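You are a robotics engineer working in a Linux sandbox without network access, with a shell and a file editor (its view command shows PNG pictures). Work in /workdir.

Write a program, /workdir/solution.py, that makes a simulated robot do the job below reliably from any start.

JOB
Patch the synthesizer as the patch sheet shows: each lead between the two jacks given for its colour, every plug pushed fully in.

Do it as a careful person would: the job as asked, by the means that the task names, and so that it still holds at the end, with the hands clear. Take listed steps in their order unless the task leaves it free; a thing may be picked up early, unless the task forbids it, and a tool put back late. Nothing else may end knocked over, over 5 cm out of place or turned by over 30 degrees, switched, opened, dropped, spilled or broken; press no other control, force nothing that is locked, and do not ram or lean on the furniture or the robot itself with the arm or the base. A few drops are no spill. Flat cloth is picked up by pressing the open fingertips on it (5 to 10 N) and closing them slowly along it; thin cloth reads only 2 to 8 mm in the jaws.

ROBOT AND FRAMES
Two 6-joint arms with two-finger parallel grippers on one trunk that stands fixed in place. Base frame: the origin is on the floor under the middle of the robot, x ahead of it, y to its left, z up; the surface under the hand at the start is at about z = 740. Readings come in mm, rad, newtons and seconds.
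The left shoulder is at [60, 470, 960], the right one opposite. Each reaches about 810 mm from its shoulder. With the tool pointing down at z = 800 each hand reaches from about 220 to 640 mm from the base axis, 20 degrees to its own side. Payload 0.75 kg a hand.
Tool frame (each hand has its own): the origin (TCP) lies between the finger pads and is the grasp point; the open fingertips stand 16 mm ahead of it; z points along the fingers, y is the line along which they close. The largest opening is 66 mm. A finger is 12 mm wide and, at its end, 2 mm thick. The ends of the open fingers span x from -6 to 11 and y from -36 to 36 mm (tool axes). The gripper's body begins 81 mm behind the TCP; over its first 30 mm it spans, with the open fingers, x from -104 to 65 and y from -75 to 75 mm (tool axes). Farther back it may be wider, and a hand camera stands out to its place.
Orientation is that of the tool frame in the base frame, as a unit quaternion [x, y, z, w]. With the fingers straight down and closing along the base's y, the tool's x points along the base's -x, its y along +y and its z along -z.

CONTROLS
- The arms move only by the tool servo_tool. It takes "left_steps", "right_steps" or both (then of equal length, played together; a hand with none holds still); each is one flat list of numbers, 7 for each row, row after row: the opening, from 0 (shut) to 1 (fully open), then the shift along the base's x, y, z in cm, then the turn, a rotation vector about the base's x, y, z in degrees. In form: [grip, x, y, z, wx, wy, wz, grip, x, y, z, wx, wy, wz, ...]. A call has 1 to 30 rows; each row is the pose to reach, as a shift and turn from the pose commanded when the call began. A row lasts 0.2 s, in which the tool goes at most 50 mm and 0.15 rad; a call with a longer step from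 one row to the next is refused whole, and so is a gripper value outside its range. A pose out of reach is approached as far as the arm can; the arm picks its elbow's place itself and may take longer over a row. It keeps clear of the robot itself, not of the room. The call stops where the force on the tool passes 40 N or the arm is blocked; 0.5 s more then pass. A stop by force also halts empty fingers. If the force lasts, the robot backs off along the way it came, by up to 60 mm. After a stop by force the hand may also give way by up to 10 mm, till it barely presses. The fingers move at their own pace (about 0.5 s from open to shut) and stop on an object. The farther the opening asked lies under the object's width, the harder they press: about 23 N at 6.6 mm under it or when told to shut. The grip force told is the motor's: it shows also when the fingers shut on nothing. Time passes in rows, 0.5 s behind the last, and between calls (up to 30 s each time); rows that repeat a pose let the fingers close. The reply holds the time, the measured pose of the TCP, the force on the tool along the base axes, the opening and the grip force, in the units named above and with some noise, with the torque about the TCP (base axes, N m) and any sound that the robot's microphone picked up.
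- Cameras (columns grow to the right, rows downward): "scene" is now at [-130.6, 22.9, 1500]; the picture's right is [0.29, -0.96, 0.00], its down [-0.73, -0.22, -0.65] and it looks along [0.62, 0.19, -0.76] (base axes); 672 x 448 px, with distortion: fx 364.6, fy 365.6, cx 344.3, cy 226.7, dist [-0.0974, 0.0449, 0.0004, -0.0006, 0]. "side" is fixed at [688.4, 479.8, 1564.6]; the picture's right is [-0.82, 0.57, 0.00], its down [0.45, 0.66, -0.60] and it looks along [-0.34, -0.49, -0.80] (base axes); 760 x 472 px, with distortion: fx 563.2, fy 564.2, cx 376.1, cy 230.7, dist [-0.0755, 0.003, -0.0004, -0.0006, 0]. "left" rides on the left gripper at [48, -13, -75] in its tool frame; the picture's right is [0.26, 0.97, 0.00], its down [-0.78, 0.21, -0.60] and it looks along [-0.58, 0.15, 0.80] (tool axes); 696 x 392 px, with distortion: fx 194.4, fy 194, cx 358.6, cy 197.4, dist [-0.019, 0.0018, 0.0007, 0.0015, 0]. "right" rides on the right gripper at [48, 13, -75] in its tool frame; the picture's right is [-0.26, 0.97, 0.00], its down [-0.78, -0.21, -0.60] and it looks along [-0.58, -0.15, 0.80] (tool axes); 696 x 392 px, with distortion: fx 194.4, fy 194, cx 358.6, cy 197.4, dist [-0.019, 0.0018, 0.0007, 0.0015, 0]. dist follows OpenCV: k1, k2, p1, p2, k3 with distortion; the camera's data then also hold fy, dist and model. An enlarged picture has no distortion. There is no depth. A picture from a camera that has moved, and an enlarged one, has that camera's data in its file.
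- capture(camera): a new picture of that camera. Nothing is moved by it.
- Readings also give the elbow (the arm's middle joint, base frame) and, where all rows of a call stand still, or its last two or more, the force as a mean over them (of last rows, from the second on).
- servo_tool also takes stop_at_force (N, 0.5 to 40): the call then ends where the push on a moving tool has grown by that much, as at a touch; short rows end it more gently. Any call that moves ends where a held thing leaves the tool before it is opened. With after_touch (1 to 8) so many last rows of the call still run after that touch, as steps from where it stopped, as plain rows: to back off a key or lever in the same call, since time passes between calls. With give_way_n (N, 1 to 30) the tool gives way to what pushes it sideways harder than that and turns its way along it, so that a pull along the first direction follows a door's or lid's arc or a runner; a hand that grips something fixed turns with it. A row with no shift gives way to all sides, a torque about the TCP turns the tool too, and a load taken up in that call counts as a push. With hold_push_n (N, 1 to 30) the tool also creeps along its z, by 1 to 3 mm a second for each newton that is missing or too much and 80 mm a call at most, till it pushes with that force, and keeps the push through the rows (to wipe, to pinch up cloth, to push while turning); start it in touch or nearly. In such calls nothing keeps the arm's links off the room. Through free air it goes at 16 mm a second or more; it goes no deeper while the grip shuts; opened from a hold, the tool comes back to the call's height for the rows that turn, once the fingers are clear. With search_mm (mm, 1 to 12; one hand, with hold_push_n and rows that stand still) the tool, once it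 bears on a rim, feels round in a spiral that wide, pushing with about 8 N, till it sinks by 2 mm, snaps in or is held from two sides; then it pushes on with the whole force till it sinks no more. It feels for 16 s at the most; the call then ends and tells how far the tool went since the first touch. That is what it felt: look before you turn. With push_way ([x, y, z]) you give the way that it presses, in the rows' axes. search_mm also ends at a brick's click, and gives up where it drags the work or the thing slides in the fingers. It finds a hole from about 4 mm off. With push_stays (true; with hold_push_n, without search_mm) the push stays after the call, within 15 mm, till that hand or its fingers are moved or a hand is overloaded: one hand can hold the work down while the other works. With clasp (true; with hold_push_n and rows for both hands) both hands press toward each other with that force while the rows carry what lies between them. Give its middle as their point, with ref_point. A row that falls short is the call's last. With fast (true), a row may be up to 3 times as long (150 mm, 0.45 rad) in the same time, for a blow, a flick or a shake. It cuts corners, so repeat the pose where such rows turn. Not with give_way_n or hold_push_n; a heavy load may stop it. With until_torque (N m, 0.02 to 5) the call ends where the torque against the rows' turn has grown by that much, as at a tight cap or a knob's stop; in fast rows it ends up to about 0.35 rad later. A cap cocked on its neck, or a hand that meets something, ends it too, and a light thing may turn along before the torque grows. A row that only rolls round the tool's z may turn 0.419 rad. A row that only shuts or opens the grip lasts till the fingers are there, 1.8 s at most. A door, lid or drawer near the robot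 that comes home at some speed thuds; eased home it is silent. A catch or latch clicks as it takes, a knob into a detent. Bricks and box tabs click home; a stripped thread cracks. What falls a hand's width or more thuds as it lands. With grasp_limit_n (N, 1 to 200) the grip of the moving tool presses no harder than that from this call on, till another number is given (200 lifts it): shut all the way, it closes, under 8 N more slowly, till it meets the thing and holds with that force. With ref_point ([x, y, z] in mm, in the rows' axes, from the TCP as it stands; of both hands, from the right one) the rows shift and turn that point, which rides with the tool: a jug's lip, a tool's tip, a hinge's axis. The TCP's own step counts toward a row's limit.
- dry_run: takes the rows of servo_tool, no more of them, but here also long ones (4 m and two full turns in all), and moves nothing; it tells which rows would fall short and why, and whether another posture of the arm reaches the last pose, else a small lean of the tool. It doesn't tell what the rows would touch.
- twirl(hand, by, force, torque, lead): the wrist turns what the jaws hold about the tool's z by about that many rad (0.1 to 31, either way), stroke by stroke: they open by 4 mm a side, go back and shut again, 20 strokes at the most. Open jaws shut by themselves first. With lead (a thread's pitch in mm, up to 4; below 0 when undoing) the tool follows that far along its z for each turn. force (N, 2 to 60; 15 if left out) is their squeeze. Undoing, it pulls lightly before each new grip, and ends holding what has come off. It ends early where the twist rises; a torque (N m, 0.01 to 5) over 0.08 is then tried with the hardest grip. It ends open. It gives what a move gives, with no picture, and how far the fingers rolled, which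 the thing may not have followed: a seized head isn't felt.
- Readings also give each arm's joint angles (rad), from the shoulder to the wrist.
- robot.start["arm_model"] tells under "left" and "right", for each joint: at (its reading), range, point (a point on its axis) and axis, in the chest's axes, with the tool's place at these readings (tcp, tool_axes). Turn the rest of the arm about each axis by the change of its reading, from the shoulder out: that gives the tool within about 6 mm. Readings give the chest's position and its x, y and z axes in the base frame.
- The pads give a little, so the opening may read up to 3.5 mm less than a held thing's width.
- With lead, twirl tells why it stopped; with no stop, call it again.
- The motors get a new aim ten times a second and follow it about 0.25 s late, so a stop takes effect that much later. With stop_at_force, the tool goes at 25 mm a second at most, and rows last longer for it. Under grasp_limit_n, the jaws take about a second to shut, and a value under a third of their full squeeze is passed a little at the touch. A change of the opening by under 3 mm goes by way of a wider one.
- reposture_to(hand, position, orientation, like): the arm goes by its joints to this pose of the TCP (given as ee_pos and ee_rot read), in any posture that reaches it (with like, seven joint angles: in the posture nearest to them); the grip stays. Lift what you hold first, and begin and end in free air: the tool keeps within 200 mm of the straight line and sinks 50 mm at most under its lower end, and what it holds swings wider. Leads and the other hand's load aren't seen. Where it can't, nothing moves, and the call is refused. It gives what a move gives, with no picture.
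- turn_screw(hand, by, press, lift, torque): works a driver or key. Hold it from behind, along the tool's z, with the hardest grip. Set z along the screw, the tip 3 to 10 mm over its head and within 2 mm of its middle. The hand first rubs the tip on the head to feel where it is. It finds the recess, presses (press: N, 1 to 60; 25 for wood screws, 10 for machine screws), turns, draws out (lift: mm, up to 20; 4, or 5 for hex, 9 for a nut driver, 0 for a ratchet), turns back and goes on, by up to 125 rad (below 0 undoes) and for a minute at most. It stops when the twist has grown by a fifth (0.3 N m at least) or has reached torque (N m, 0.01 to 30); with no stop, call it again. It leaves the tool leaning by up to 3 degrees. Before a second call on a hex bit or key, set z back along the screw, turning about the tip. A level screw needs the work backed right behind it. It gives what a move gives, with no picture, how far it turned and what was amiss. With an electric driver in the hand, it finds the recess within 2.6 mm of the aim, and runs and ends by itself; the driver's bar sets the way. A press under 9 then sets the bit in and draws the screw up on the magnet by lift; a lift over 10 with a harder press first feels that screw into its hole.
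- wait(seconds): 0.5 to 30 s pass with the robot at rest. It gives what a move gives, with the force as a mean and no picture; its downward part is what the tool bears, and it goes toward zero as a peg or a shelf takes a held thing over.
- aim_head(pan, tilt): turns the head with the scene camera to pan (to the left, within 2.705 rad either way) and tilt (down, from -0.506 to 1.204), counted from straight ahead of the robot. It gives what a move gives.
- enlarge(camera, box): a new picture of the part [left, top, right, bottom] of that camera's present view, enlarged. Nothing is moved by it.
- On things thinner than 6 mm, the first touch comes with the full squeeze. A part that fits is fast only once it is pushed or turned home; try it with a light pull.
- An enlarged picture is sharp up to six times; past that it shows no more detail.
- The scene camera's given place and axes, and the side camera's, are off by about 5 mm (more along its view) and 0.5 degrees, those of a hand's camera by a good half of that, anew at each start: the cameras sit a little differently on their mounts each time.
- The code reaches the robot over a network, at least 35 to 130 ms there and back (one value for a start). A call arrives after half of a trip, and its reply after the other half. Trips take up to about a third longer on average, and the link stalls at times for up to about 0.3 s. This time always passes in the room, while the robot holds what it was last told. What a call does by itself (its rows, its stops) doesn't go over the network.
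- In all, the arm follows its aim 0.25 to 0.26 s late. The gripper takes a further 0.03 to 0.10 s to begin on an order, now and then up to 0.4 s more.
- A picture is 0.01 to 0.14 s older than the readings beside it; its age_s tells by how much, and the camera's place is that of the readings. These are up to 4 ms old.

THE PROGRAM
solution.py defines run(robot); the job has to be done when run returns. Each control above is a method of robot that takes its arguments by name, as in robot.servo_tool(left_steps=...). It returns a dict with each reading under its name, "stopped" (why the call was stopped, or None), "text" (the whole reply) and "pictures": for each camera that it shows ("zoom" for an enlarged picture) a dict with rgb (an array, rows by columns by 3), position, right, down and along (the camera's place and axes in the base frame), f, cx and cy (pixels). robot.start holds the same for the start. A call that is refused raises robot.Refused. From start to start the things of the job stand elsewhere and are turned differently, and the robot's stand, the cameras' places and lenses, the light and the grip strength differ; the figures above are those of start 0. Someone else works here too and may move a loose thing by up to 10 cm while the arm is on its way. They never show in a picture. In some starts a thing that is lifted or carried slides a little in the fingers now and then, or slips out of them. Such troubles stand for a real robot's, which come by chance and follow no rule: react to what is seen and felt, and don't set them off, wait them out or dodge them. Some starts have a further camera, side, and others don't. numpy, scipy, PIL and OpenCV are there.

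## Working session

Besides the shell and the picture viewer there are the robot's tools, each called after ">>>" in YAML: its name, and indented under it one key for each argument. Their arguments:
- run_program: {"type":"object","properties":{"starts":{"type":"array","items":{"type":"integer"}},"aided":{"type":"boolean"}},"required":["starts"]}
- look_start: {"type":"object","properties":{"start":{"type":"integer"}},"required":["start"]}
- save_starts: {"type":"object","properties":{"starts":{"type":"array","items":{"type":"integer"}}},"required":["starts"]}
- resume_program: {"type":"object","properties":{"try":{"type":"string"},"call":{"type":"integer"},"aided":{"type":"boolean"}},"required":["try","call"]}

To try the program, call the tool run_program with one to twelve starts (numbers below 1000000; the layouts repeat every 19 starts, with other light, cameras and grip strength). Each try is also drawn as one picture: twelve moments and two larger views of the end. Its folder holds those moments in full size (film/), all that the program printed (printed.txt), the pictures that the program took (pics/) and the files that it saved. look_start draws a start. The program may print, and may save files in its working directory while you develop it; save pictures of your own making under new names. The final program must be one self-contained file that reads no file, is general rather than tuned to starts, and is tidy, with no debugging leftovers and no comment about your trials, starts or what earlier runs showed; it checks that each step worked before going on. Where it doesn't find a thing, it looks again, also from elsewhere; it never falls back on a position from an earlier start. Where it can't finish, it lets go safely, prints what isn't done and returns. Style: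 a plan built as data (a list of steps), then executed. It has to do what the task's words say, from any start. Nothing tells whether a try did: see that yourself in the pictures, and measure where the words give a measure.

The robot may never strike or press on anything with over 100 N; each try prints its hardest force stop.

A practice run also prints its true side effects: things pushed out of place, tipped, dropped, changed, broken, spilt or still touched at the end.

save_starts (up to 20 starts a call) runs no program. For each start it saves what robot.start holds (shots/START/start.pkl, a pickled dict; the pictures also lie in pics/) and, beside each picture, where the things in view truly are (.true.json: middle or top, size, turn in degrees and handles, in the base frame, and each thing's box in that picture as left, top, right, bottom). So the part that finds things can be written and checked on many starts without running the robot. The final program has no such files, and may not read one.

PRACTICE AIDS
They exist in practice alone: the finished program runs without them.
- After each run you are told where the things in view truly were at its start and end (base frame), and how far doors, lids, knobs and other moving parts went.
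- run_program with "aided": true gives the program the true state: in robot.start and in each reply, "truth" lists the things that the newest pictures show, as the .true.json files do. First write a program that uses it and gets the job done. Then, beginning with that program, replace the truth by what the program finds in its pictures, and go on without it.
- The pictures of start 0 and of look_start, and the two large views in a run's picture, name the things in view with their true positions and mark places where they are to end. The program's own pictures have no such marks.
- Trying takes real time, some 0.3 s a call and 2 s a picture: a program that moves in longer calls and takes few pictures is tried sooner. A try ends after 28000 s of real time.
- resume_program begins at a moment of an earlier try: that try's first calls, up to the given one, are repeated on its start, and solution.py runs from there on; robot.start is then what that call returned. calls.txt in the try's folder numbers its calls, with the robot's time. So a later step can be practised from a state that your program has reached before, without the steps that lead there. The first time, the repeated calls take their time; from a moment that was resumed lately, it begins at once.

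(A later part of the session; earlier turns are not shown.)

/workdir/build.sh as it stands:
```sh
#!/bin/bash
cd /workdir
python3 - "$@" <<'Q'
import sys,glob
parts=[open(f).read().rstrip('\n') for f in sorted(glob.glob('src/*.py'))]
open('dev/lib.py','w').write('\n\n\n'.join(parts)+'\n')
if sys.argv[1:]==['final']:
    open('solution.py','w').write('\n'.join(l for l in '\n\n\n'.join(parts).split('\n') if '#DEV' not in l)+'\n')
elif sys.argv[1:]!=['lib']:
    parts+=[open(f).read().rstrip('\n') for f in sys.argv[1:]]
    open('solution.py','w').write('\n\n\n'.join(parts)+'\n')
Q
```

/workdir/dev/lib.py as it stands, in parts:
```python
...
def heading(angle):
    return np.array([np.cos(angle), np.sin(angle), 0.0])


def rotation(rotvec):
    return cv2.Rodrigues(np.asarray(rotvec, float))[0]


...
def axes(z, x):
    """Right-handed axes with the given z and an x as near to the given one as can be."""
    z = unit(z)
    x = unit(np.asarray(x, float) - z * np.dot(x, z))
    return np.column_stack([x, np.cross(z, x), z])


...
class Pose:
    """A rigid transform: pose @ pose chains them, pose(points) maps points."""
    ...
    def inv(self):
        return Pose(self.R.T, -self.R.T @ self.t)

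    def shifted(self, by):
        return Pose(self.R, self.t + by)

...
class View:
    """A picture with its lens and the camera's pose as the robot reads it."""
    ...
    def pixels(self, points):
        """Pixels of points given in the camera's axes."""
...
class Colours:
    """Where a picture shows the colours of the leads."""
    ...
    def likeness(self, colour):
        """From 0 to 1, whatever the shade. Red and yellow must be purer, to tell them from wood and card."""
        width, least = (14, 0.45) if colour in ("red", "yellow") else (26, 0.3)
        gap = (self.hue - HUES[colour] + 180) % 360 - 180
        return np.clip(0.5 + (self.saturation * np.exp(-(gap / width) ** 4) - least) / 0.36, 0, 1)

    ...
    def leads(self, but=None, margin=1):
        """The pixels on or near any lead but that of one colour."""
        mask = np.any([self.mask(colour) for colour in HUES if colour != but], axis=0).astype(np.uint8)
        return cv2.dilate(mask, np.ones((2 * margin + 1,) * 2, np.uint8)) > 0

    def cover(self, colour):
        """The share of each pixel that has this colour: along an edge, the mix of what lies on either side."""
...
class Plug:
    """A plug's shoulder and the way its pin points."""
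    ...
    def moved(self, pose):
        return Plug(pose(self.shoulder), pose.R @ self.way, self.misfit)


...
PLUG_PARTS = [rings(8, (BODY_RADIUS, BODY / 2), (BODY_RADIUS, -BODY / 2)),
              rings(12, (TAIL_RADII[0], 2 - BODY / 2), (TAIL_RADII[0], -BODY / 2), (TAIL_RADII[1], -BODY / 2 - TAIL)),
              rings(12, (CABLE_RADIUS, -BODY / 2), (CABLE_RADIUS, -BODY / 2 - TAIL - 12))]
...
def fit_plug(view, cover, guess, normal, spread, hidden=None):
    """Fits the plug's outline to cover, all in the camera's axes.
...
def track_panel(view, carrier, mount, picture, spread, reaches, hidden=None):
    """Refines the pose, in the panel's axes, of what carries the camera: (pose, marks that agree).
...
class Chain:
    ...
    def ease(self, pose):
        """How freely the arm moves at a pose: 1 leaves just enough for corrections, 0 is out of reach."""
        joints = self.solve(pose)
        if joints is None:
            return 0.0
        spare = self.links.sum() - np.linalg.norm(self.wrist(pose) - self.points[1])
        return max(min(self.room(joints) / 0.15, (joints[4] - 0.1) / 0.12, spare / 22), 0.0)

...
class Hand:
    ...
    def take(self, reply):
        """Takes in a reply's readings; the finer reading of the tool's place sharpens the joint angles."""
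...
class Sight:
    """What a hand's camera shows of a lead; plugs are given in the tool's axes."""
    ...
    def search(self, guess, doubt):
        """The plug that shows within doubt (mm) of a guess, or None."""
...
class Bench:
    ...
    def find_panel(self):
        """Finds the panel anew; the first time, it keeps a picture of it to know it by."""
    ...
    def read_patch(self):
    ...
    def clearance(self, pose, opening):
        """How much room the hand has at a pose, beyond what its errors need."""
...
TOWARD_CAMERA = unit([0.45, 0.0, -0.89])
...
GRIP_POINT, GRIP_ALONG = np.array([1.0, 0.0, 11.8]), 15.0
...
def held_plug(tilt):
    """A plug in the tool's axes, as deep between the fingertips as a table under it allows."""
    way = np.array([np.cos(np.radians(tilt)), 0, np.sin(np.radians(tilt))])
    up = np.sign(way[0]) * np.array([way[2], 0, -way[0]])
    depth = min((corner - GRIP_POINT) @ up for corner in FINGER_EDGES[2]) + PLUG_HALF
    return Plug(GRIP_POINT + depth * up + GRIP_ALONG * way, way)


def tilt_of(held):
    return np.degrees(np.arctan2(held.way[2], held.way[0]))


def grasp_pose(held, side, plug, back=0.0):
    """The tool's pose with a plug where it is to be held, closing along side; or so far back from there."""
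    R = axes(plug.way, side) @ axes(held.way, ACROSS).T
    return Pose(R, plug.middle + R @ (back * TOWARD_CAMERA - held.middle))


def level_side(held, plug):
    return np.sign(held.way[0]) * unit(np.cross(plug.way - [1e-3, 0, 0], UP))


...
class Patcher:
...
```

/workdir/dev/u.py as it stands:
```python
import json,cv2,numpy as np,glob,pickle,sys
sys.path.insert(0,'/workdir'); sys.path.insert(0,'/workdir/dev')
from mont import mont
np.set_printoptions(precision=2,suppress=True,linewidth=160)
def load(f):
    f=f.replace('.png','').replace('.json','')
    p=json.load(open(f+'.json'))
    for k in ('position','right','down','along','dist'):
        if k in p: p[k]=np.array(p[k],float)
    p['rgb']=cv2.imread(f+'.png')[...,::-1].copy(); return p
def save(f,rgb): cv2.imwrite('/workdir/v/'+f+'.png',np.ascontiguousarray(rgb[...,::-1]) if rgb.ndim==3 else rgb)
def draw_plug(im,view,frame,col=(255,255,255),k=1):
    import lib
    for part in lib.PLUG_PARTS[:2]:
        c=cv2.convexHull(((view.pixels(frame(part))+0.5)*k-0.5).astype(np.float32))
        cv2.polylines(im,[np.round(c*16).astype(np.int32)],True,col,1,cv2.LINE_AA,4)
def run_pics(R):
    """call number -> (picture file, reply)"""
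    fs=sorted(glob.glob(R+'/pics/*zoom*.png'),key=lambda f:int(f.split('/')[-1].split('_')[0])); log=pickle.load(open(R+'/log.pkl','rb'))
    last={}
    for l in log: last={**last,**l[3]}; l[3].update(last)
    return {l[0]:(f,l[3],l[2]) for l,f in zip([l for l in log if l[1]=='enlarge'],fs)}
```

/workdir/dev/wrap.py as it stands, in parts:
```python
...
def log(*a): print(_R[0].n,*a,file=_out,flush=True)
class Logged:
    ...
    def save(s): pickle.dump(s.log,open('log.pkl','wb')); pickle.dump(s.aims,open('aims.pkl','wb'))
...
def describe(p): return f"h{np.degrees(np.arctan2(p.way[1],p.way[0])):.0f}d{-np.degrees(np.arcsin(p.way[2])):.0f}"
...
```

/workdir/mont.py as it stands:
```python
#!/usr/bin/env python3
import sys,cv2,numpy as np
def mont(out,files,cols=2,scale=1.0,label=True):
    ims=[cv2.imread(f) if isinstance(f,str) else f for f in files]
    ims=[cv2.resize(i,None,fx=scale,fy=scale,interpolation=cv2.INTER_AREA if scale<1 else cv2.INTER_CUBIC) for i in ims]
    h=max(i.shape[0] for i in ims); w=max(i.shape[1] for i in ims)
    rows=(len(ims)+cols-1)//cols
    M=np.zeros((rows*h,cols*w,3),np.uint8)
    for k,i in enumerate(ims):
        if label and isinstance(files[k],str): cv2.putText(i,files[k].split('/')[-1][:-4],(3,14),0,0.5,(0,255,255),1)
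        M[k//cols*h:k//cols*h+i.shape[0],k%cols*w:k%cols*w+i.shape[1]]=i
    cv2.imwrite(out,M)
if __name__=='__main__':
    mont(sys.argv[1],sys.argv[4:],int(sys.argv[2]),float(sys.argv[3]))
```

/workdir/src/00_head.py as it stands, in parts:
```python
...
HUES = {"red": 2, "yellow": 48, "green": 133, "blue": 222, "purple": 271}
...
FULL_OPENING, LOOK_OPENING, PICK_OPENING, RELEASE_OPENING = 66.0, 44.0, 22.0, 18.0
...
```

View /workdir/v/m.png

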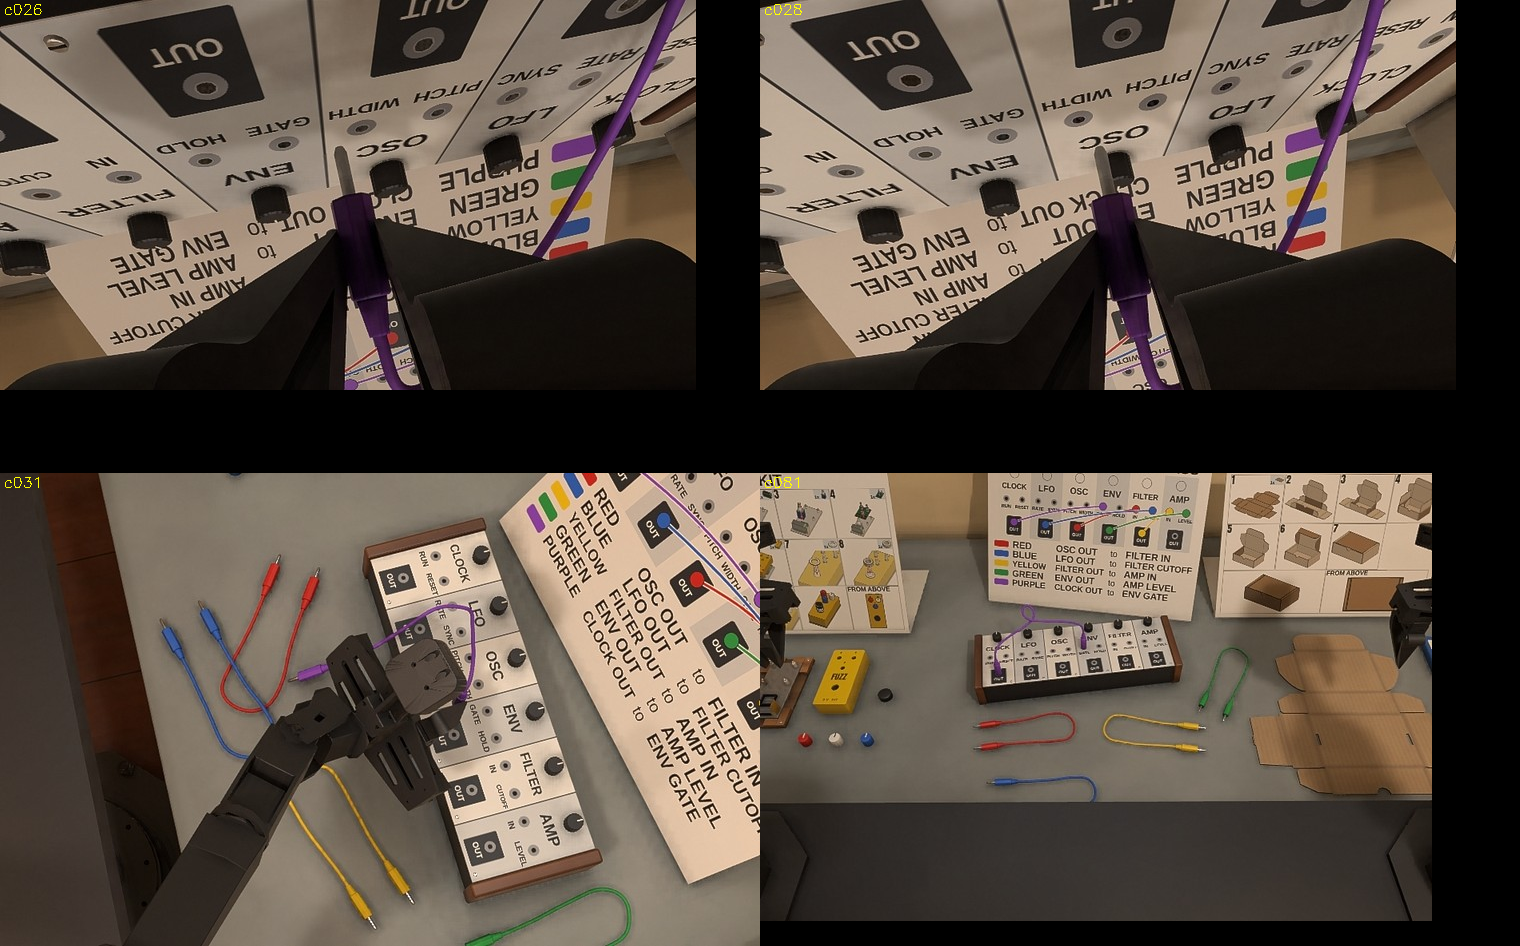

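```bash
cd /workdir && cat > dev/replay.py <<'P'
from u import *
import lib,time,re,os
from lib import *
lib.log=lambda *a:None
lib.describe=lambda p:f"h{np.degrees(np.arctan2(p.way[1],p.way[0])):.0f}d{-np.degrees(np.arcsin(p.way[2])):.0f}"
lib.truth=lambda c:''
class Rb: Refused=KeyError
class Replay:
    def __init__(s,R):
        s.R=R; s.P=run_pics(R); S=int(R.split('start')[1])
        rb=Rb(); rb.start=pickle.load(open(R+'/start.pkl' if os.path.exists(R+'/start.pkl') else f'shots/{S}/start.pkl','rb')); s.patcher=Patcher(rb); s.bench=b=s.patcher.bench
        s.hands={h.name:h for h in s.patcher.hands}
        ks=iter(sorted(s.P))
        class E:
            def look(e,*a): return s.view(next(ks))
        b.head=E(); b.turn_head=lambda p:None
        b.find_panel(); b.read_patch()
        s.out=open(R+'/out.txt').read().split('\n')
    def view(s,k): return View(load(s.P[k][0]))
    def hand(s,k):
        f,r,a=s.P[k]; h=s.hands[a['camera']]; h.take(r); v=s.view(k); h.look=lambda *a:v; return h
    def colour(s,k):
        return [re.search(r"colour='(\w+)'",l).group(1) for l in s.out if ' STEP ' in l and int(l.split()[0])<k][-1]
    def calls(s,pat): return [int(l.split()[0]) for l in s.out if re.search(pat,l)]
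P
cat > dev/t23.py <<'P'
from replay import *
for R,ks in (('runs/019_start1',[26,292,509,807,1044]),('runs/019_start0',None),('runs/019_start2',None)):
    r=Replay(R)
    for k in ks or r.calls(r'^\d+  agree \d+ tip \[ *-(1\d|[789])')[:10:2]:
        h=r.hand(k); s=Sight(h,r.colour(k),0,0); hid=s.fingers|s.colours.leads(margin=2)
        tool=r.bench.panel.inv()@h.pose
        out=[];t=time.time()
        for dy in (-30,-15,0,15):
            row=[]
            for dx in (-56,-20,0,20,56):
                p,a=track_panel(s.view,tool.shifted([dx,dy,0]),h.mount,r.bench.picture,np.array([8,8,8,4,4,4.]),(64,20,6,3),hid)
                d=p(GRIP_POINT)-tool(GRIP_POINT)
                row.append(f'{a}({d[0]:.0f},{d[1]:.0f},{d[2]:.0f})' if a>5 else '.')
            out.append(' '.join(row))
        print(R[-1],k,' | '.join(out),round((time.time()-t)/20,2))
P
./build.sh lib; python3 dev/t23.py
```

```text
1 26 41(-73,-26,-2) 90(-17,-26,-2) 89(-17,-26,-2) 41(39,-26,-2) 42(39,-26,-2) | 42(-73,-26,-2) 90(-17,-26,-2) 91(-17,-26,-2) 42(39,-26,-2) 42(39,-26,-2) | . 91(-17,-26,-2) . . . | . . . . . 0.19
1 292 42(-72,-27,-4) 80(-16,-27,-4) 80(-16,-27,-4) 27(40,-27,-4) 26(40,-27,-4) | 44(-72,-27,-4) 80(-16,-27,-4) 80(-16,-27,-4) 26(40,-27,-4) 26(40,-27,-4) | . 80(-16,-27,-4) . . . | . . . . . 0.17
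1 509 38(-72,-27,-4) 80(-16,-27,-4) 79(-16,-27,-4) 35(40,-27,-4) 33(40,-27,-4) | 39(-72,-27,-4) 81(-16,-27,-4) 80(-16,-27,-4) 14(12,-27,-3) 34(40,-27,-4) | . 80(-16,-27,-4) . . . | . . . . . 0.17
1 807 31(-72,-26,-4) 58(-16,-26,-4) 58(-16,-26,-4) . 14(40,-26,-4) | 31(-72,-26,-4) 58(-16,-26,-4) 57(-16,-26,-4) . . | . 59(-16,-26,-4) . . . | . . . . . 0.13
1 1044 27(-74,-25,-2) 55(-17,-25,-2) . 23(39,-25,-2) 25(39,-25,-2) | 28(-74,-25,-2) 55(-17,-25,-2) 54(-17,-25,-2) 10(38,-19,-6) 23(39,-25,-2) | . 55(-17,-25,-2) . . . | . . . . . 0.18
0 23 33(-54,-13,-0) 9(-26,-20,5) 80(2,-13,0) 80(2,-13,0) 31(58,-13,-0) | 32(-54,-13,-0) 20(-26,-13,0) 80(2,-13,0) 80(2,-13,0) 32(58,-13,-0) | 33(-54,-13,-0) 19(-26,-13,0) 80(2,-13,0) 80(2,-13,0) 32(58,-13,-0) | . . 61(2,-13,-0) 70(2,-13,-0) . 0.22
0 83 28(-44,-4,5) . 71(13,-4,5) 71(13,-4,5) 37(68,-4,5) | 28(-44,-4,5) 28(-44,-4,5) 71(13,-4,5) 70(13,-4,5) 37(68,-4,5) | 28(-44,-4,5) 13(-15,-3,6) 70(13,-4,5) 73(13,-4,5) 37(68,-4,5) | 28(-44,-4,5) 10(-20,-3,7) 71(13,-4,5) 72(13,-4,5) 37(68,-4,5) 0.21
0 159 . . . 77(12,-6,5) 31(68,-5,5) | 32(-44,-5,5) 30(-44,-5,5) 74(12,-6,5) 76(12,-6,5) 31(68,-5,5) | 31(-44,-5,5) . 74(12,-6,5) 76(12,-6,5) 31(68,-5,5) | 29(-44,-5,5) . 76(12,-6,5) 76(12,-6,5) 31(68,-5,5) 0.24
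0 234 10(-56,-14,1) 32(1,-13,0) 31(1,-13,0) 34(1,-13,0) . | 11(-55,-13,0) . 33(1,-13,0) 33(1,-13,0) . | 10(-56,-13,1) 32(1,-13,0) 33(1,-13,0) 34(1,-13,0) . | . . . . . 0.14
0 339 31(-45,-7,4) . 55(11,-7,4) . . | 31(-45,-7,4) . 52(11,-7,4) 51(11,-7,4) 20(67,-7,4) | 31(-45,-7,4) . 53(11,-7,4) 52(11,-7,4) 20(67,-7,4) | 28(-45,-7,4) . 53(11,-7,4) 52(11,-7,4) 19(67,-7,4) 0.21
2 30 . 56(-13,-5,-6) 56(-13,-5,-6) 32(43,-5,-6) . | . 56(-13,-5,-6) 56(-13,-5,-6) 35(43,-5,-6) 32(43,-5,-7) | 18(-69,-3,-8) 57(-13,-5,-6) 56(-13,-5,-6) 35(43,-5,-6) 33(43,-5,-6) | 18(-69,-3,-7) 56(-13,-5,-6) 57(-13,-5,-6) . 32(43,-5,-7) 0.2
2 635 44(-69,-3,-7) 87(-13,-3,-7) 85(-13,-3,-7) 46(43,-3,-7) 44(43,-3,-7) | 40(-69,-3,-7) 85(-13,-3,-7) 86(-13,-3,-7) 44(43,-3,-7) 46(43,-3,-7) | 42(-69,-3,-7) 85(-13,-3,-7) 85(-13,-3,-7) 44(43,-3,-7) 45(43,-3,-7) | 38(-69,-3,-7) 85(-13,-3,-7) 85(-13,-3,-7) . . 0.26
2 679 42(-68,-3,-7) 93(-12,-3,-7) 93(-12,-3,-7) 48(45,-3,-7) 46(45,-3,-7) | 45(-68,-3,-7) 93(-12,-3,-7) 94(-12,-3,-7) 47(45,-3,-7) 46(44,-3,-7) | 44(-68,-3,-7) 91(-12,-3,-7) 93(-12,-3,-7) 45(44,-3,-7) 47(44,-3,-7) | 46(-68,-3,-7) 94(-12,-3,-7) 94(-12,-3,-7) . 44(44,-3,-7) 0.26
2 770 . . 28(4,-0,0) . . | . 7(-27,-5,3) 28(4,-0,0) 28(4,-0,0) . | 9(-53,-0,1) 7(-27,-5,3) 28(4,-0,0) 28(4,-0,0) . | 10(-53,-0,1) . 28(4,-0,0) 28(4,-0,0) . 0.13
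2 829 31(-52,0,1) . 61(4,-0,1) . 21(60,-0,1) | 34(-52,0,0) 61(4,-0,1) 61(4,-0,1) 60(4,-0,1) 18(60,0,1) | 32(-52,0,1) 7(-26,-1,0) 61(4,-0,1) 60(4,-0,1) 21(60,0,0) | 34(-52,0,0) . 60(4,-0,1) 60(4,-0,1) 21(60,0,0) 0.23
```

```bash
cd /workdir && awk '$1>=628 && $1<=660' runs/019_start1/out.txt | cut -c1-190 | grep -v "seat\|stances"; awk '$1>=790 && $1<=806' runs/019_start1/out.txt | cut -c1-190 | grep -v "seat\|stances"; awk '$1>=878 && $1<=891' runs/019_start1/out.txt | cut -c1-190 | grep -v "seat\|stances"; cd runs/019_start1; python3 ../../mont.py ../../v/m.png 3 0.7 $(ls c63[0-9].jpg c64[0-2].jpg | tail -6)
```

```text
628   panel agree 73 [ -0.9 -10.4  11.2]
628 STEP Step(colour='green', jacks=('ENV OUT', 'AMP LEVEL'), ends=1) real 2202 robot 1090.1 at 15:39:35
630   cand [ 476.5 -254.1  745. ] h-171d1 0.33
630   cand [ 482.1 -296.9  745. ] h-171d1 0.34
630  eye scene [0.0, 0.0] truth T[ 498 -308  745]h-172d0 T[ 492 -264  745]h-172d0
630  choice right [ 482.1 -296.9  745. ] h-171d1 tilt 5 [-0.1  1.   0. ] 4.9 None
632    search [(0.38, 7, 21), (0.38, 6, 21), (0.43, 75, 21), (0.26, 4, 35), (0.25, 8, 37), (0.23, 60, 38)]
632  found [ 494.9 -264.7  738.9] h-171d-4 0.26 T[ 498 -308  745]h-172d0 T[ 492 -264  745]h-172d0
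634  back 20 miss [-4.1  5.2 -3.7] tilt 29.7 -3.1 fit 0.31 F [-3.9 -2.1  0.6]
636  back 20 miss [-1.  -7.2 -1.2] tilt -15.0 3.5 fit 0.31 F [ 3.9  1.2 -1.6]
638  back 20 miss [ 1.3  5.5 -0.3] tilt 16.7 -1.7 fit 0.34 F [-4.4 -1.8  1.8]
640    search [(0.4, 11, 18), (0.44, 20, 22), (0.44, 27, 24)]
640  back 20 miss [ -1.7  14.6 -10.4] tilt 17.1 -0.5 fit 0.4 F [ 4.9  1.9 -1.5]
641     servo_tool ['stopped in row 7 (right hand): the force on the tool passed its limit at 59 N (the readings are from after the stop); the commanded pose is now the measured one']
641 SETBACK the right hand stopped: stopped in row 7 (right hand): the force on the tool passed its limit at 59 N (the readings are from after the stop); the commanded pose is now the measur
646   panel agree 74 [ -1.  -10.5  11.2]
646 STEP Step(colour='green', jacks=('ENV OUT', 'AMP LEVEL'), ends=1) real 2226 robot 1110.3 at 15:40:00
648   cand [ 476.5 -254.   745. ] h-172d1 0.32
648   cand [ 482.3 -296.9  745. ] h-172d0 0.53
648  eye scene [0.0, 0.0] truth T[ 498 -308  745]h-172d0 T[ 492 -264  745]h-172d0
648  choice right [ 476.5 -254.   745. ] h-172d1 tilt 5 [-0.1  1.   0.2] 10.3 None
650    search [(0.38, 6, 19), (0.38, 5, 20), (0.44, 74, 20)]
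650  found [ 493.4 -264.3  743.5] h-171d-5 0.38 T[ 498 -308  745]h-172d0 T[ 492 -264  745]h-172d0
652  back 20 miss [-0.8  4.2 -1.4] tilt 18.2 -2.6 fit 0.35 F [-3.7 -0.5  1.3]
654  back 20 miss [-0.2  9.1 -5.5] tilt 11.7 0.4 fit 0.27 F [ 3.3  0.7 -1.3]
656  back 20 miss [ 0.1  0.8 -2.1] tilt 1.6 0.2 fit 0.29 F [ 3.6  0.2 -0.5]
657     servo_tool ['stopped in row 7 (right hand): the force on the tool passed its limit at 40 N (the readings are from after the stop); the commanded pose is now the measured one']
657 SETBACK the right hand stopped: stopped in row 7 (right hand): the force on the tool passed its limit at 40 N (the readings are from after the stop); the commanded pose is now the measur
792   panel agree 74 [ -0.9 -10.4  11.2]
792 STEP Step(colour='yellow', jacks=('FILTER OUT', 'AMP IN'), ends=1) real 2396 robot 1276.2 at 15:42:49
794   cand [ 376.8 -195.8  744.9] h-71d0 0.21
794   cand [ 421.8 -179.5  744.9] h-71d1 0.18
794  eye scene [0.0, 0.0] truth T[ 435 -188  746]h-72d0 T[ 390 -205  745]h-71d0
794  choice right [ 376.8 -195.8  744.9] h-71d0 tilt 35 [-0.9 -0.3  0. ] 0.4 AMP IN
796    search [(0.18, 10, 21), (0.18, 8, 21), (0.19, 10, 21), (0.65, 16, 84), (0.65, 15, 97), (0.65, 12, 84)]
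796  found [ 390.2 -212.9  747.2] h-72d-8 0.18 T[ 435 -188  746]h-72d0 T[ 390 -205  745]h-71d0
796  regrasp 35 [-1.  -0.3  0. ] 0.4
799  back 20 miss [-2.1 -0.9 -1.7] tilt 43.9 -1.0 fit 0.12 F [0.3 0.7 2.6]
801  back 0 miss [-2.3  0.1 -0.7] tilt 34.4 -0.2 fit 0.12 F [0.2 0.8 0.8]
802  closed 9.5 [-0.3  1.8  4.2]
804  held [-0.4  0.  -0.9] tip [25.3  0.4 26. ] tilt 31.4 0.8 fit 0.12 0.13 w 9.5
879   panel agree 73 [ -0.9 -10.4  11.2]
879 STEP Step(colour='yellow', jacks=('FILTER OUT', 'AMP IN'), ends=1) real 2649 robot 1444.9 at 15:47:03
881   cand [ 267.9 -172.4  744.9] h89d1 0.26
881   cand [ 352.3 -274.   744.8] h-52d4 0.19
881   cand [ 336.7 -256.6  744.9] h-42d3 0.89
881  eye scene [0.05, 0.0] truth T[ 279 -181  746]h89d0 T[ 365 -284  746]h127d0
881  choice right [ 267.9 -172.4  744.9] h89d1 tilt 30 [ 1. -0.  0.] 4.6 AMP IN
883    search [(0.13, 4, 11), (0.13, 4, 11), (0.15, 2, 12), (0.64, 7, 120), (0.66, 3, 165), (0.67, 17, 100)]
883  found [ 278.5 -177.3  746.8] h91d-3 0.13 T[ 279 -181  746]h89d0 T[ 365 -284  746]h127d0
885  back 20 miss [ 4.3 -5.4  4.6] tilt 30.1 0.1 fit 0.09 F [-1.8 -0.6  1.9]
887  back 20 miss [ 0.8 -0.5  1.5] tilt 30.4 -0.2 fit 0.09 F [-0.3 -0.7 -1. ]
889  back 0 miss [ 1.4 -0.6 -0.3] tilt 29.6 -0.0 fit 0.07 F [-2.1 -3.8  4.1]
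890     servo_tool ['stopped in row 1 (right hand): the force on the tool passed its limit at 40 N (the readings are from after the stop); the commanded pose is now the measured one']
890 SETBACK the right hand stopped: stopped in row 1 (right hand): the force on the tool passed its limit at 40 N (the readings are from after the stop); the commanded pose is now the measur
```

View /workdir/v/m.png

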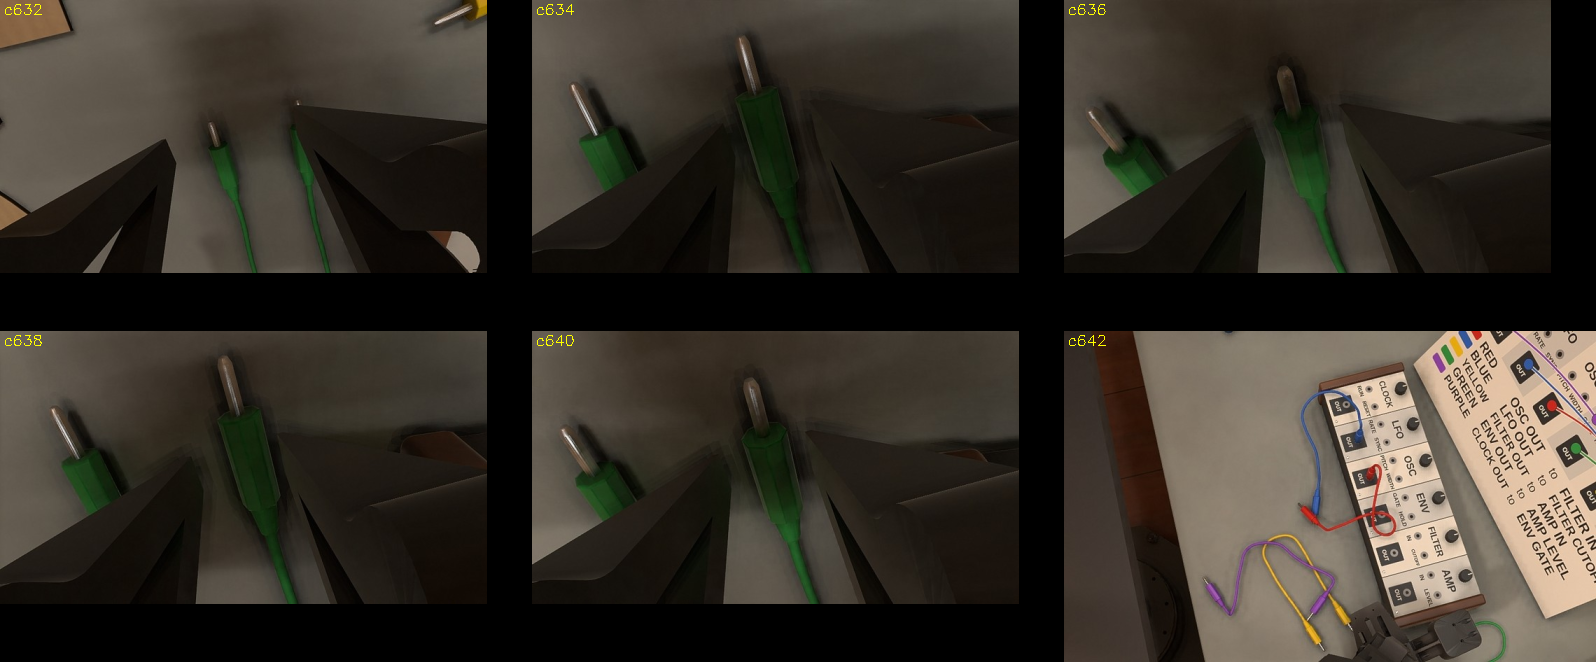

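```bash
cd /workdir && cat > dev/stops.py <<'P'
from replay import *
R=sys.argv[1]; r=Replay(R)
L=pickle.load(open(R+'/log.pkl','rb'))
print(r.hands['right'].chain.range.T)
prev=None;n=0
for l in L:
    if l[3].get('stopped') and l[1]=='servo_tool':
        n+=1
        if n>int(sys.argv[2]) and l[0]!=890: continue
        h='left' if 'left_steps' in l[2] else 'right'
        print(l[0],h,l[3]['stopped'][:22])
        for q in (prev,l): print('   ',q[3][h+'_ee_pos'],q[3][h+'_force'],q[3][h+'_ft_torque'],q[3][h+'_joint angles'],q[3][h+'_grip_width'])
        rows=np.array(l[2][h+'_steps']).reshape(-1,7); print('   rows',len(rows),rows[0],rows[-1])
    if l[1]=='servo_tool': prev=l
P
python3 dev/stops.py runs/019_start1 5; cat > dev/t24.py <<'P'
from replay import *
r=Replay('runs/019_start1'); ims=[]
for k in (634,636,656):
    h=r.hand(k); s=Sight(h,'green',0,0)
    g=held_plug(5); g=Plug(g.shoulder-20*TOWARD_CAMERA,g.way).moved(s.mount.inv())
    p=fit_plug(s.view,s.cover,g,g.middle,[4,4,4,6,6],s.hidden); q=p.moved(s.mount)
    print(k,tilt_of(q),p.x,p.misfit,lib.describe(q.moved(h.pose)),q.moved(h.pose).middle)
    im=(s.view.rgb.astype(float)*1.8).clip(0,255).astype(np.uint8); draw_plug(im,s.view,p.frame)
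    c=cv2.cvtColor((s.cover*255).astype(np.uint8),cv2.COLOR_GRAY2RGB); c[s.hidden,2]=120; draw_plug(c,s.view,p.frame,(255,0,0))
    l=cv2.cvtColor((s.colours.likeness('green')*255).astype(np.uint8),cv2.COLOR_GRAY2RGB)
    ims.append(np.hstack([x[60:,230:430] for x in (im,c,l)]))
save('t24',cv2.resize(np.hstack(ims[:2]),None,fx=1.4,fy=1.4))
P
python3 dev/t24.py
```

```text
[[-3.05 -1.82  0.03 -3.05 -1.83 -3.05]
 [ 3.05  1.22  3.11  3.05  2.2   3.05]]
641 right stopped in row 7 (righ
    [489.7, -270.1, 761.6] [4.9, 1.9, -1.5] [-0.03, 0.11, -0.01] [0.452, 0.649, 0.0, 1.665, -0.059, 0.705, 0.319] 21.5
    [493.1, -269.0, 756.9] [-2.3, -1.7, -0.1] [0.07, -0.06, 0.02] [0.475, 0.618, 0.0, 1.784, -0.213, 0.483, 0.461] 21.5
   rows 11 [ 0.33  0.22 -0.01 -0.33  0.32 -1.82  0.02] [  0.33   1.99  -0.1   -4.52   1.03 -10.14   0.09]
657 right stopped in row 7 (righ
    [494.1, -269.8, 758.0] [3.6, 0.2, -0.5] [-0.06, 0.11, 0.05] [0.377, 0.641, 0.0, 1.717, 0.236, 0.6, 0.038] 21.8
    [500.5, -267.4, 757.9] [-1.8, -1.2, 6.4] [-0.15, 0.16, 0.03] [0.372, 0.684, 0.0, 1.621, 0.223, 0.719, 0.063] 21.7
   rows 8 [ 0.33  0.05 -0.26 -1.49 -0.81  2.64  0.02] [ 0.33  1.2   0.13 -3.24 -1.35  5.12  0.24]
675 right stopped in row 6 (righ
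    [498.0, -313.7, 757.0] [3.2, 1.1, -1.6] [0.01, 0.05, -0.02] [0.361, 0.618, 0.0, 1.759, -0.077, 0.588, 0.213] 21.6
    [505.4, -311.3, 755.8] [-1.0, -0.7, 4.7] [0.06, -0.01, 0.04] [0.363, 0.632, 0.0, 1.74, -0.091, 0.578, 0.232] 21.4
   rows 8 [ 0.33  0.04 -0.05 -1.47 -0.22  0.82 -0.5 ] [ 0.33  1.31  0.05 -3.22  0.05  0.04 -1.33]
691 right stopped in row 3 (righ
    [494.4, -275.9, 757.2] [-3.4, -0.7, 0.8] [0.03, -0.08, 0.02] [0.449, 0.628, 0.0, 1.744, -0.131, 0.559, 0.36] 21.7
    [497.2, -274.8, 755.9] [-2.8, -1.5, 3.2] [0.04, -0.09, 0.04] [0.454, 0.627, 0.0, 1.763, -0.169, 0.506, 0.354] 21.4
   rows 3 [ 0.33 -0.02  0.18 -0.87 -0.04 -1.62  0.96] [ 0.33  0.34  0.4  -1.36  0.25 -3.54  1.88]
707 right stopped in row 6 (righ
    [493.4, -270.1, 758.1] [3.7, 1.6, -1.2] [-0.06, 0.13, 0.01] [0.379, 0.628, 0.0, 1.749, 0.248, 0.552, -0.019] 21.8
    [499.9, -267.7, 758.1] [-0.5, -0.1, 5.8] [-0.14, 0.22, 0.02] [0.368, 0.689, 0.0, 1.606, 0.223, 0.747, 0.021] 21.5
   rows 8 [ 0.33  0.09 -0.24 -1.41 -0.95  3.43  0.01] [ 0.33  1.36  0.12 -3.2  -1.79  7.6   0.32]
890 right stopped in row 1 (righ
    [281.8, -185.4, 759.3] [-2.1, -3.8, 4.1] [0.1, 0.11, 0.11] [0.679, 0.424, 0.0, 2.349, 1.567, 0.424, 0.75] 22.4
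    [281.2, -184.8, 759.2] [2.8, 2.7, 2.6] [0.0, -0.07, -0.09] [0.681, 0.424, 0.0, 2.349, 1.571, 0.424, 0.752] 14.4
   rows 3 [0. 0. 0. 0. 0. 0. 0.] [0. 0. 0. 0. 0. 0. 0.]
634 27.9873627490025 [ 4.83  3.54 -3.08 -0.78 23.16 -0.46 -0.22] 0.3278197988984644 h-168d19 [ 499.79 -267.86  733.02]
636 -15.298463663407052 [ -7.12   1.79  -1.24   0.6  -20.59   4.7   -0.52] 0.3148042289765821 h-172d0 [ 499.2  -269.29  740.3 ]
656 1.399440538414621 [ 0.51 -0.17 -2.   -0.27 -3.6   3.12 -0.53] 0.2888889229405376 h-172d10 [ 505.76 -262.85  730.57]
```

View /workdir/v/t24.png

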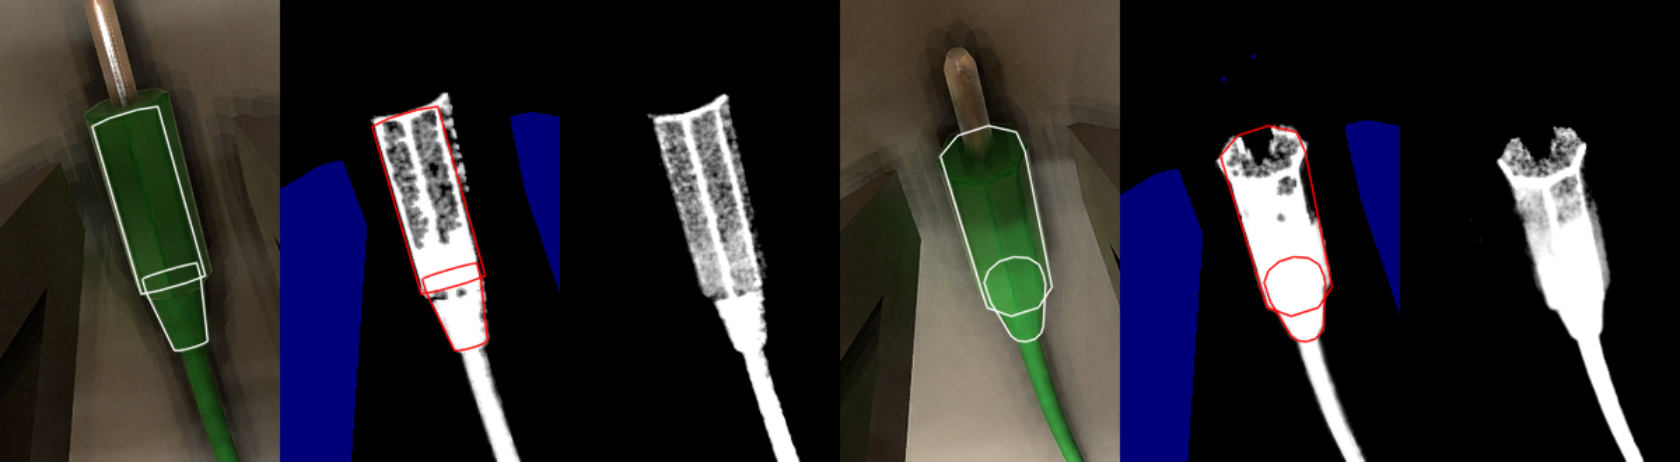

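```bash
cd /workdir && cat > dev/t25.py <<'P'
from replay import *
old=Colours.likeness
def likeness(self,colour):
    if colour!='green': return old(self,colour)
    gap=(self.hue-125+180)%360-180
    return np.clip(0.5+(self.saturation*np.exp(-(gap/48)**4)-0.3)/0.36,0,1)
Colours.likeness=likeness
for R in sys.argv[1:]:
    r=Replay(R); cnt={}
    for l in r.out:
        m=re.match(r'(\d+)  (back (\d+)|held) .*tilt (\S+) \S+ fit (\S+)',l)
        if not m: continue
        k=int(m.group(1)); c=r.colour(k); key=(c,m.group(2)[:4],r.P[k][2]['camera'])
        cnt.setdefault(key,[])
        if len(cnt[key])>=4: continue
        h=r.hand(k); s=Sight(h,c,0,0); g=held_plug(float(m.group(4))); g=Plug(g.shoulder-float(m.group(3) or 0)*TOWARD_CAMERA,g.way)
        p=s.plug(g)
        if p is None: continue
        p=p.moved(s.mount.inv()); fr=Pose(axes(p.way,p.middle),p.middle)
        mask=np.zeros(s.cover.shape,np.uint8); cv2.fillConvexPoly(mask,cv2.convexHull(s.view.pixels(fr(PLUG_PARTS[0]*0.92)).astype(np.int32)),1); mask=(mask>0)&~s.fingers
        hue=(s.colours.hue[mask]-HUES[c]+180)%360-180+HUES[c]
        cnt[key].append((np.percentile(hue,[3,50,97]),np.percentile(s.colours.saturation[mask],[3,50]),np.percentile(s.colours.rgb.max(-1)[mask],[5,50]),p.misfit,float(m.group(5))))
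    for key in sorted(cnt):
        v=cnt[key]
        if v: print(R[-1],*key,'hue',[int(f([x[0][i] for x in v])) for i,f in enumerate((min,np.median,max))],'sat',[round(float(f([x[1][i] for x in v])),2) for i,f in enumerate((min,np.median))],'val',[int(min(x[2][i] for x in v)) for i in (0,1)],[round(float(x[3]),2) for x in v])
P
python3 dev/t25.py runs/019_start0 runs/019_start1 runs/019_start2 | sort -k2,3 -s; cat > dev/t26.py <<'P'
from replay import *
r=Replay('runs/019_start2'); b=r.bench
plug=Plug([249.7,160,745],heading(np.radians(92)))
for n,h in r.hands.items():
  for tilt in (35,5,-15,180,210):
    out=[]
    for roll in (-20,-10,0,10,20):
        held=held_plug(tilt); side=rotation(np.radians(roll)*plug.way)@level_side(held,plug); p=grasp_pose(held,side,plug)
        out.append(f'{h.chain.ease(p):.1f}/{b.clearance(p,PICK_OPENING):.0f}')
    print(n,tilt,out)
P
python3 dev/t26.py
```

```text
0 blue back left hue [220, 222, 225] sat [0.5, 0.65] val [37, 87] [0.1, 0.13]
0 blue back right hue [219, 222, 228] sat [0.43, 0.62] val [28, 52] [0.12, 0.15]
1 blue back left hue [220, 222, 226] sat [0.48, 0.65] val [40, 81] [0.12, 0.18, 0.12, 0.1]
1 blue back right hue [220, 222, 225] sat [0.5, 0.67] val [48, 83] [0.1, 0.16, 0.1, 0.1]
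2 blue back left hue [220, 222, 225] sat [0.53, 0.64] val [56, 77] [0.19, 0.15, 0.18, 0.17]
2 blue back right hue [217, 220, 235] sat [0.16, 0.6] val [45, 54] [0.39, 0.43, 0.37, 0.43]
0 blue held left hue [220, 224, 233] sat [0.38, 0.63] val [6, 23] [0.16, 0.19, 0.17]
0 blue held right hue [220, 223, 232] sat [0.39, 0.61] val [11, 40] [0.16, 0.17, 0.15]
1 blue held left hue [220, 223, 233] sat [0.29, 0.63] val [5, 22] [0.21, 0.32, 0.3, 0.11]
1 blue held right hue [219, 224, 238] sat [0.23, 0.62] val [4, 23] [0.17, 0.3, 0.2, 0.45]
2 blue held left hue [220, 223, 241] sat [0.29, 0.6] val [5, 27] [0.09, 0.12, 0.27, 0.32]
2 blue held right hue [220, 222, 225] sat [0.56, 0.7] val [30, 109] [0.13]
0 green back right hue [114, 125, 134] sat [0.37, 0.55] val [32, 52] [0.15, 0.16, 0.11, 0.1]
1 green back right hue [88, 111, 130] sat [0.35, 0.55] val [20, 31] [0.27, 0.26, 0.16, 0.32]
2 green back right hue [109, 129, 141] sat [0.38, 0.57] val [31, 65] [0.19, 0.2, 0.09, 0.11]
0 green held right hue [101, 119, 135] sat [0.3, 0.53] val [6, 20] [0.16, 0.13, 0.23, 0.19]
1 green held right hue [83, 115, 133] sat [0.12, 0.55] val [1, 15] [0.25, 0.14, 0.32, 0.34]
2 green held right hue [102, 125, 136] sat [0.21, 0.55] val [2, 22] [0.15, 0.14, 0.33, 0.23]
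0 purple back left hue [272, 276, 291] sat [0.43, 0.58] val [33, 87] [0.12, 0.12]
0 purple back right hue [267, 270, 275] sat [0.51, 0.59] val [75, 133] [0.1, 0.11]
1 purple back right hue [269, 275, 283] sat [0.49, 0.58] val [34, 67] [0.11, 0.12, 0.12, 0.14]
2 purple back left hue [267, 271, 285] sat [0.44, 0.59] val [56, 132] [0.12, 0.19, 0.11, 0.1]
0 purple held left hue [269, 276, 335] sat [0.29, 0.56] val [5, 22] [0.29, 0.25, 0.21]
0 purple held right hue [265, 275, 297] sat [0.3, 0.58] val [6, 31] [0.11, 0.21, 0.19]
1 purple held right hue [267, 277, 288] sat [0.18, 0.56] val [3, 22] [0.14, 0.24, 0.24, 0.2]
2 purple held left hue [265, 276, 313] sat [0.31, 0.56] val [4, 19] [0.24, 0.28, 0.29, 0.13]
0 red back left hue [0, 3, 5] sat [0.58, 0.78] val [42, 74] [0.1, 0.13, 0.1, 0.08]
0 red back right hue [0, 3, 4] sat [0.6, 0.8] val [68, 101] [0.11, 0.18]
1 red back left hue [0, 3, 5] sat [0.59, 0.77] val [52, 87] [0.08, 0.1]
1 red back right hue [2, 4, 5] sat [0.62, 0.81] val [44, 62] [0.21, 0.13, 0.11, 0.12]
2 red back left hue [0, 3, 6] sat [0.57, 0.74] val [44, 75] [0.07, 0.07, 0.11, 0.08]
2 red back right hue [1, 4, 6] sat [0.71, 0.79] val [26, 56] [0.11, 0.11]
0 red held left hue [-2, 3, 8] sat [0.49, 0.76] val [10, 30] [0.09, 0.1, 0.13, 0.17]
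0 red held right hue [-1, 3, 6] sat [0.55, 0.76] val [9, 38] [0.15, 0.15, 0.18]
1 red held left hue [-1, 3, 7] sat [0.53, 0.74] val [10, 30] [0.09, 0.18, 0.21]
1 red held right hue [-1, 3, 6] sat [0.48, 0.77] val [6, 32] [0.17, 0.21, 0.18, 0.19]
2 red held left hue [-2, 3, 7] sat [0.57, 0.77] val [16, 40] [0.18, 0.22, 0.29, 0.17]
2 red held right hue [-1, 3, 8] sat [0.46, 0.72] val [5, 30] [0.16, 0.25, 0.2]
0 yellow back left hue [44, 46, 48] sat [0.73, 0.79] val [62, 132] [0.1, 0.11]
0 yellow back right hue [41, 44, 46] sat [0.69, 0.86] val [71, 146] [0.13, 0.11]
1 yellow back left hue [44, 46, 48] sat [0.7, 0.88] val [97, 146] [0.12, 0.12]
1 yellow back right hue [40, 45, 48] sat [0.56, 0.85] val [54, 96] [0.12, 0.12, 0.12, 0.12]
2 yellow back right hue [40, 45, 48] sat [0.67, 0.85] val [44, 70] [0.11, 0.19, 0.12, 0.15]
0 yellow held left hue [28, 43, 50] sat [0.04, 0.79] val [14, 36] [0.12, 0.51, 0.45, 0.34]
0 yellow held right hue [29, 44, 47] sat [0.5, 0.8] val [7, 39] [0.15, 0.32, 0.26]
1 yellow held left hue [31, 43, 49] sat [0.64, 0.81] val [12, 42] [0.12, 0.38, 0.35, 0.35]
1 yellow held right hue [23, 42, 47] sat [0.32, 0.81] val [3, 31] [0.12, 0.31, 0.32, 0.31]
2 yellow held right hue [34, 46, 48] sat [0.61, 0.82] val [12, 46] [0.14, 0.34, 0.21, 0.21]
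left 35 ['2.7/-43', '2.7/-30', '2.6/-14', '2.3/-0', '2.0/-10']
left 5 ['4.7/-47', '4.7/-30', '4.6/-14', '4.3/-0', '3.8/-10']
left -15 ['1.0/-47', '0.6/-33', '2.0/-17', '3.7/-0', '4.5/-8']
left 180 ['1.3/-47', '0.4/-28', '2.7/-11', '4.3/-0', '4.1/-10']
left 210 ['0.0/-47', '1.4/-33', '1.8/-18', '3.2/-4', '4.6/-10']
right 35 ['0.0/-43', '1.8/-30', '1.8/-14', '1.4/-0', '1.0/-10']
right 5 ['0.0/-47', '0.0/-30', '0.0/-14', '0.0/-0', '0.0/-10']
right -15 ['0.0/-47', '0.0/-33', '0.0/-17', '0.0/-0', '0.0/-8']
right 180 ['0.0/-47', '0.0/-28', '0.0/-11', '0.0/-0', '0.0/-10']
right 210 ['0.0/-47', '0.0/-33', '0.0/-18', '0.0/-4', '0.0/-10']
```

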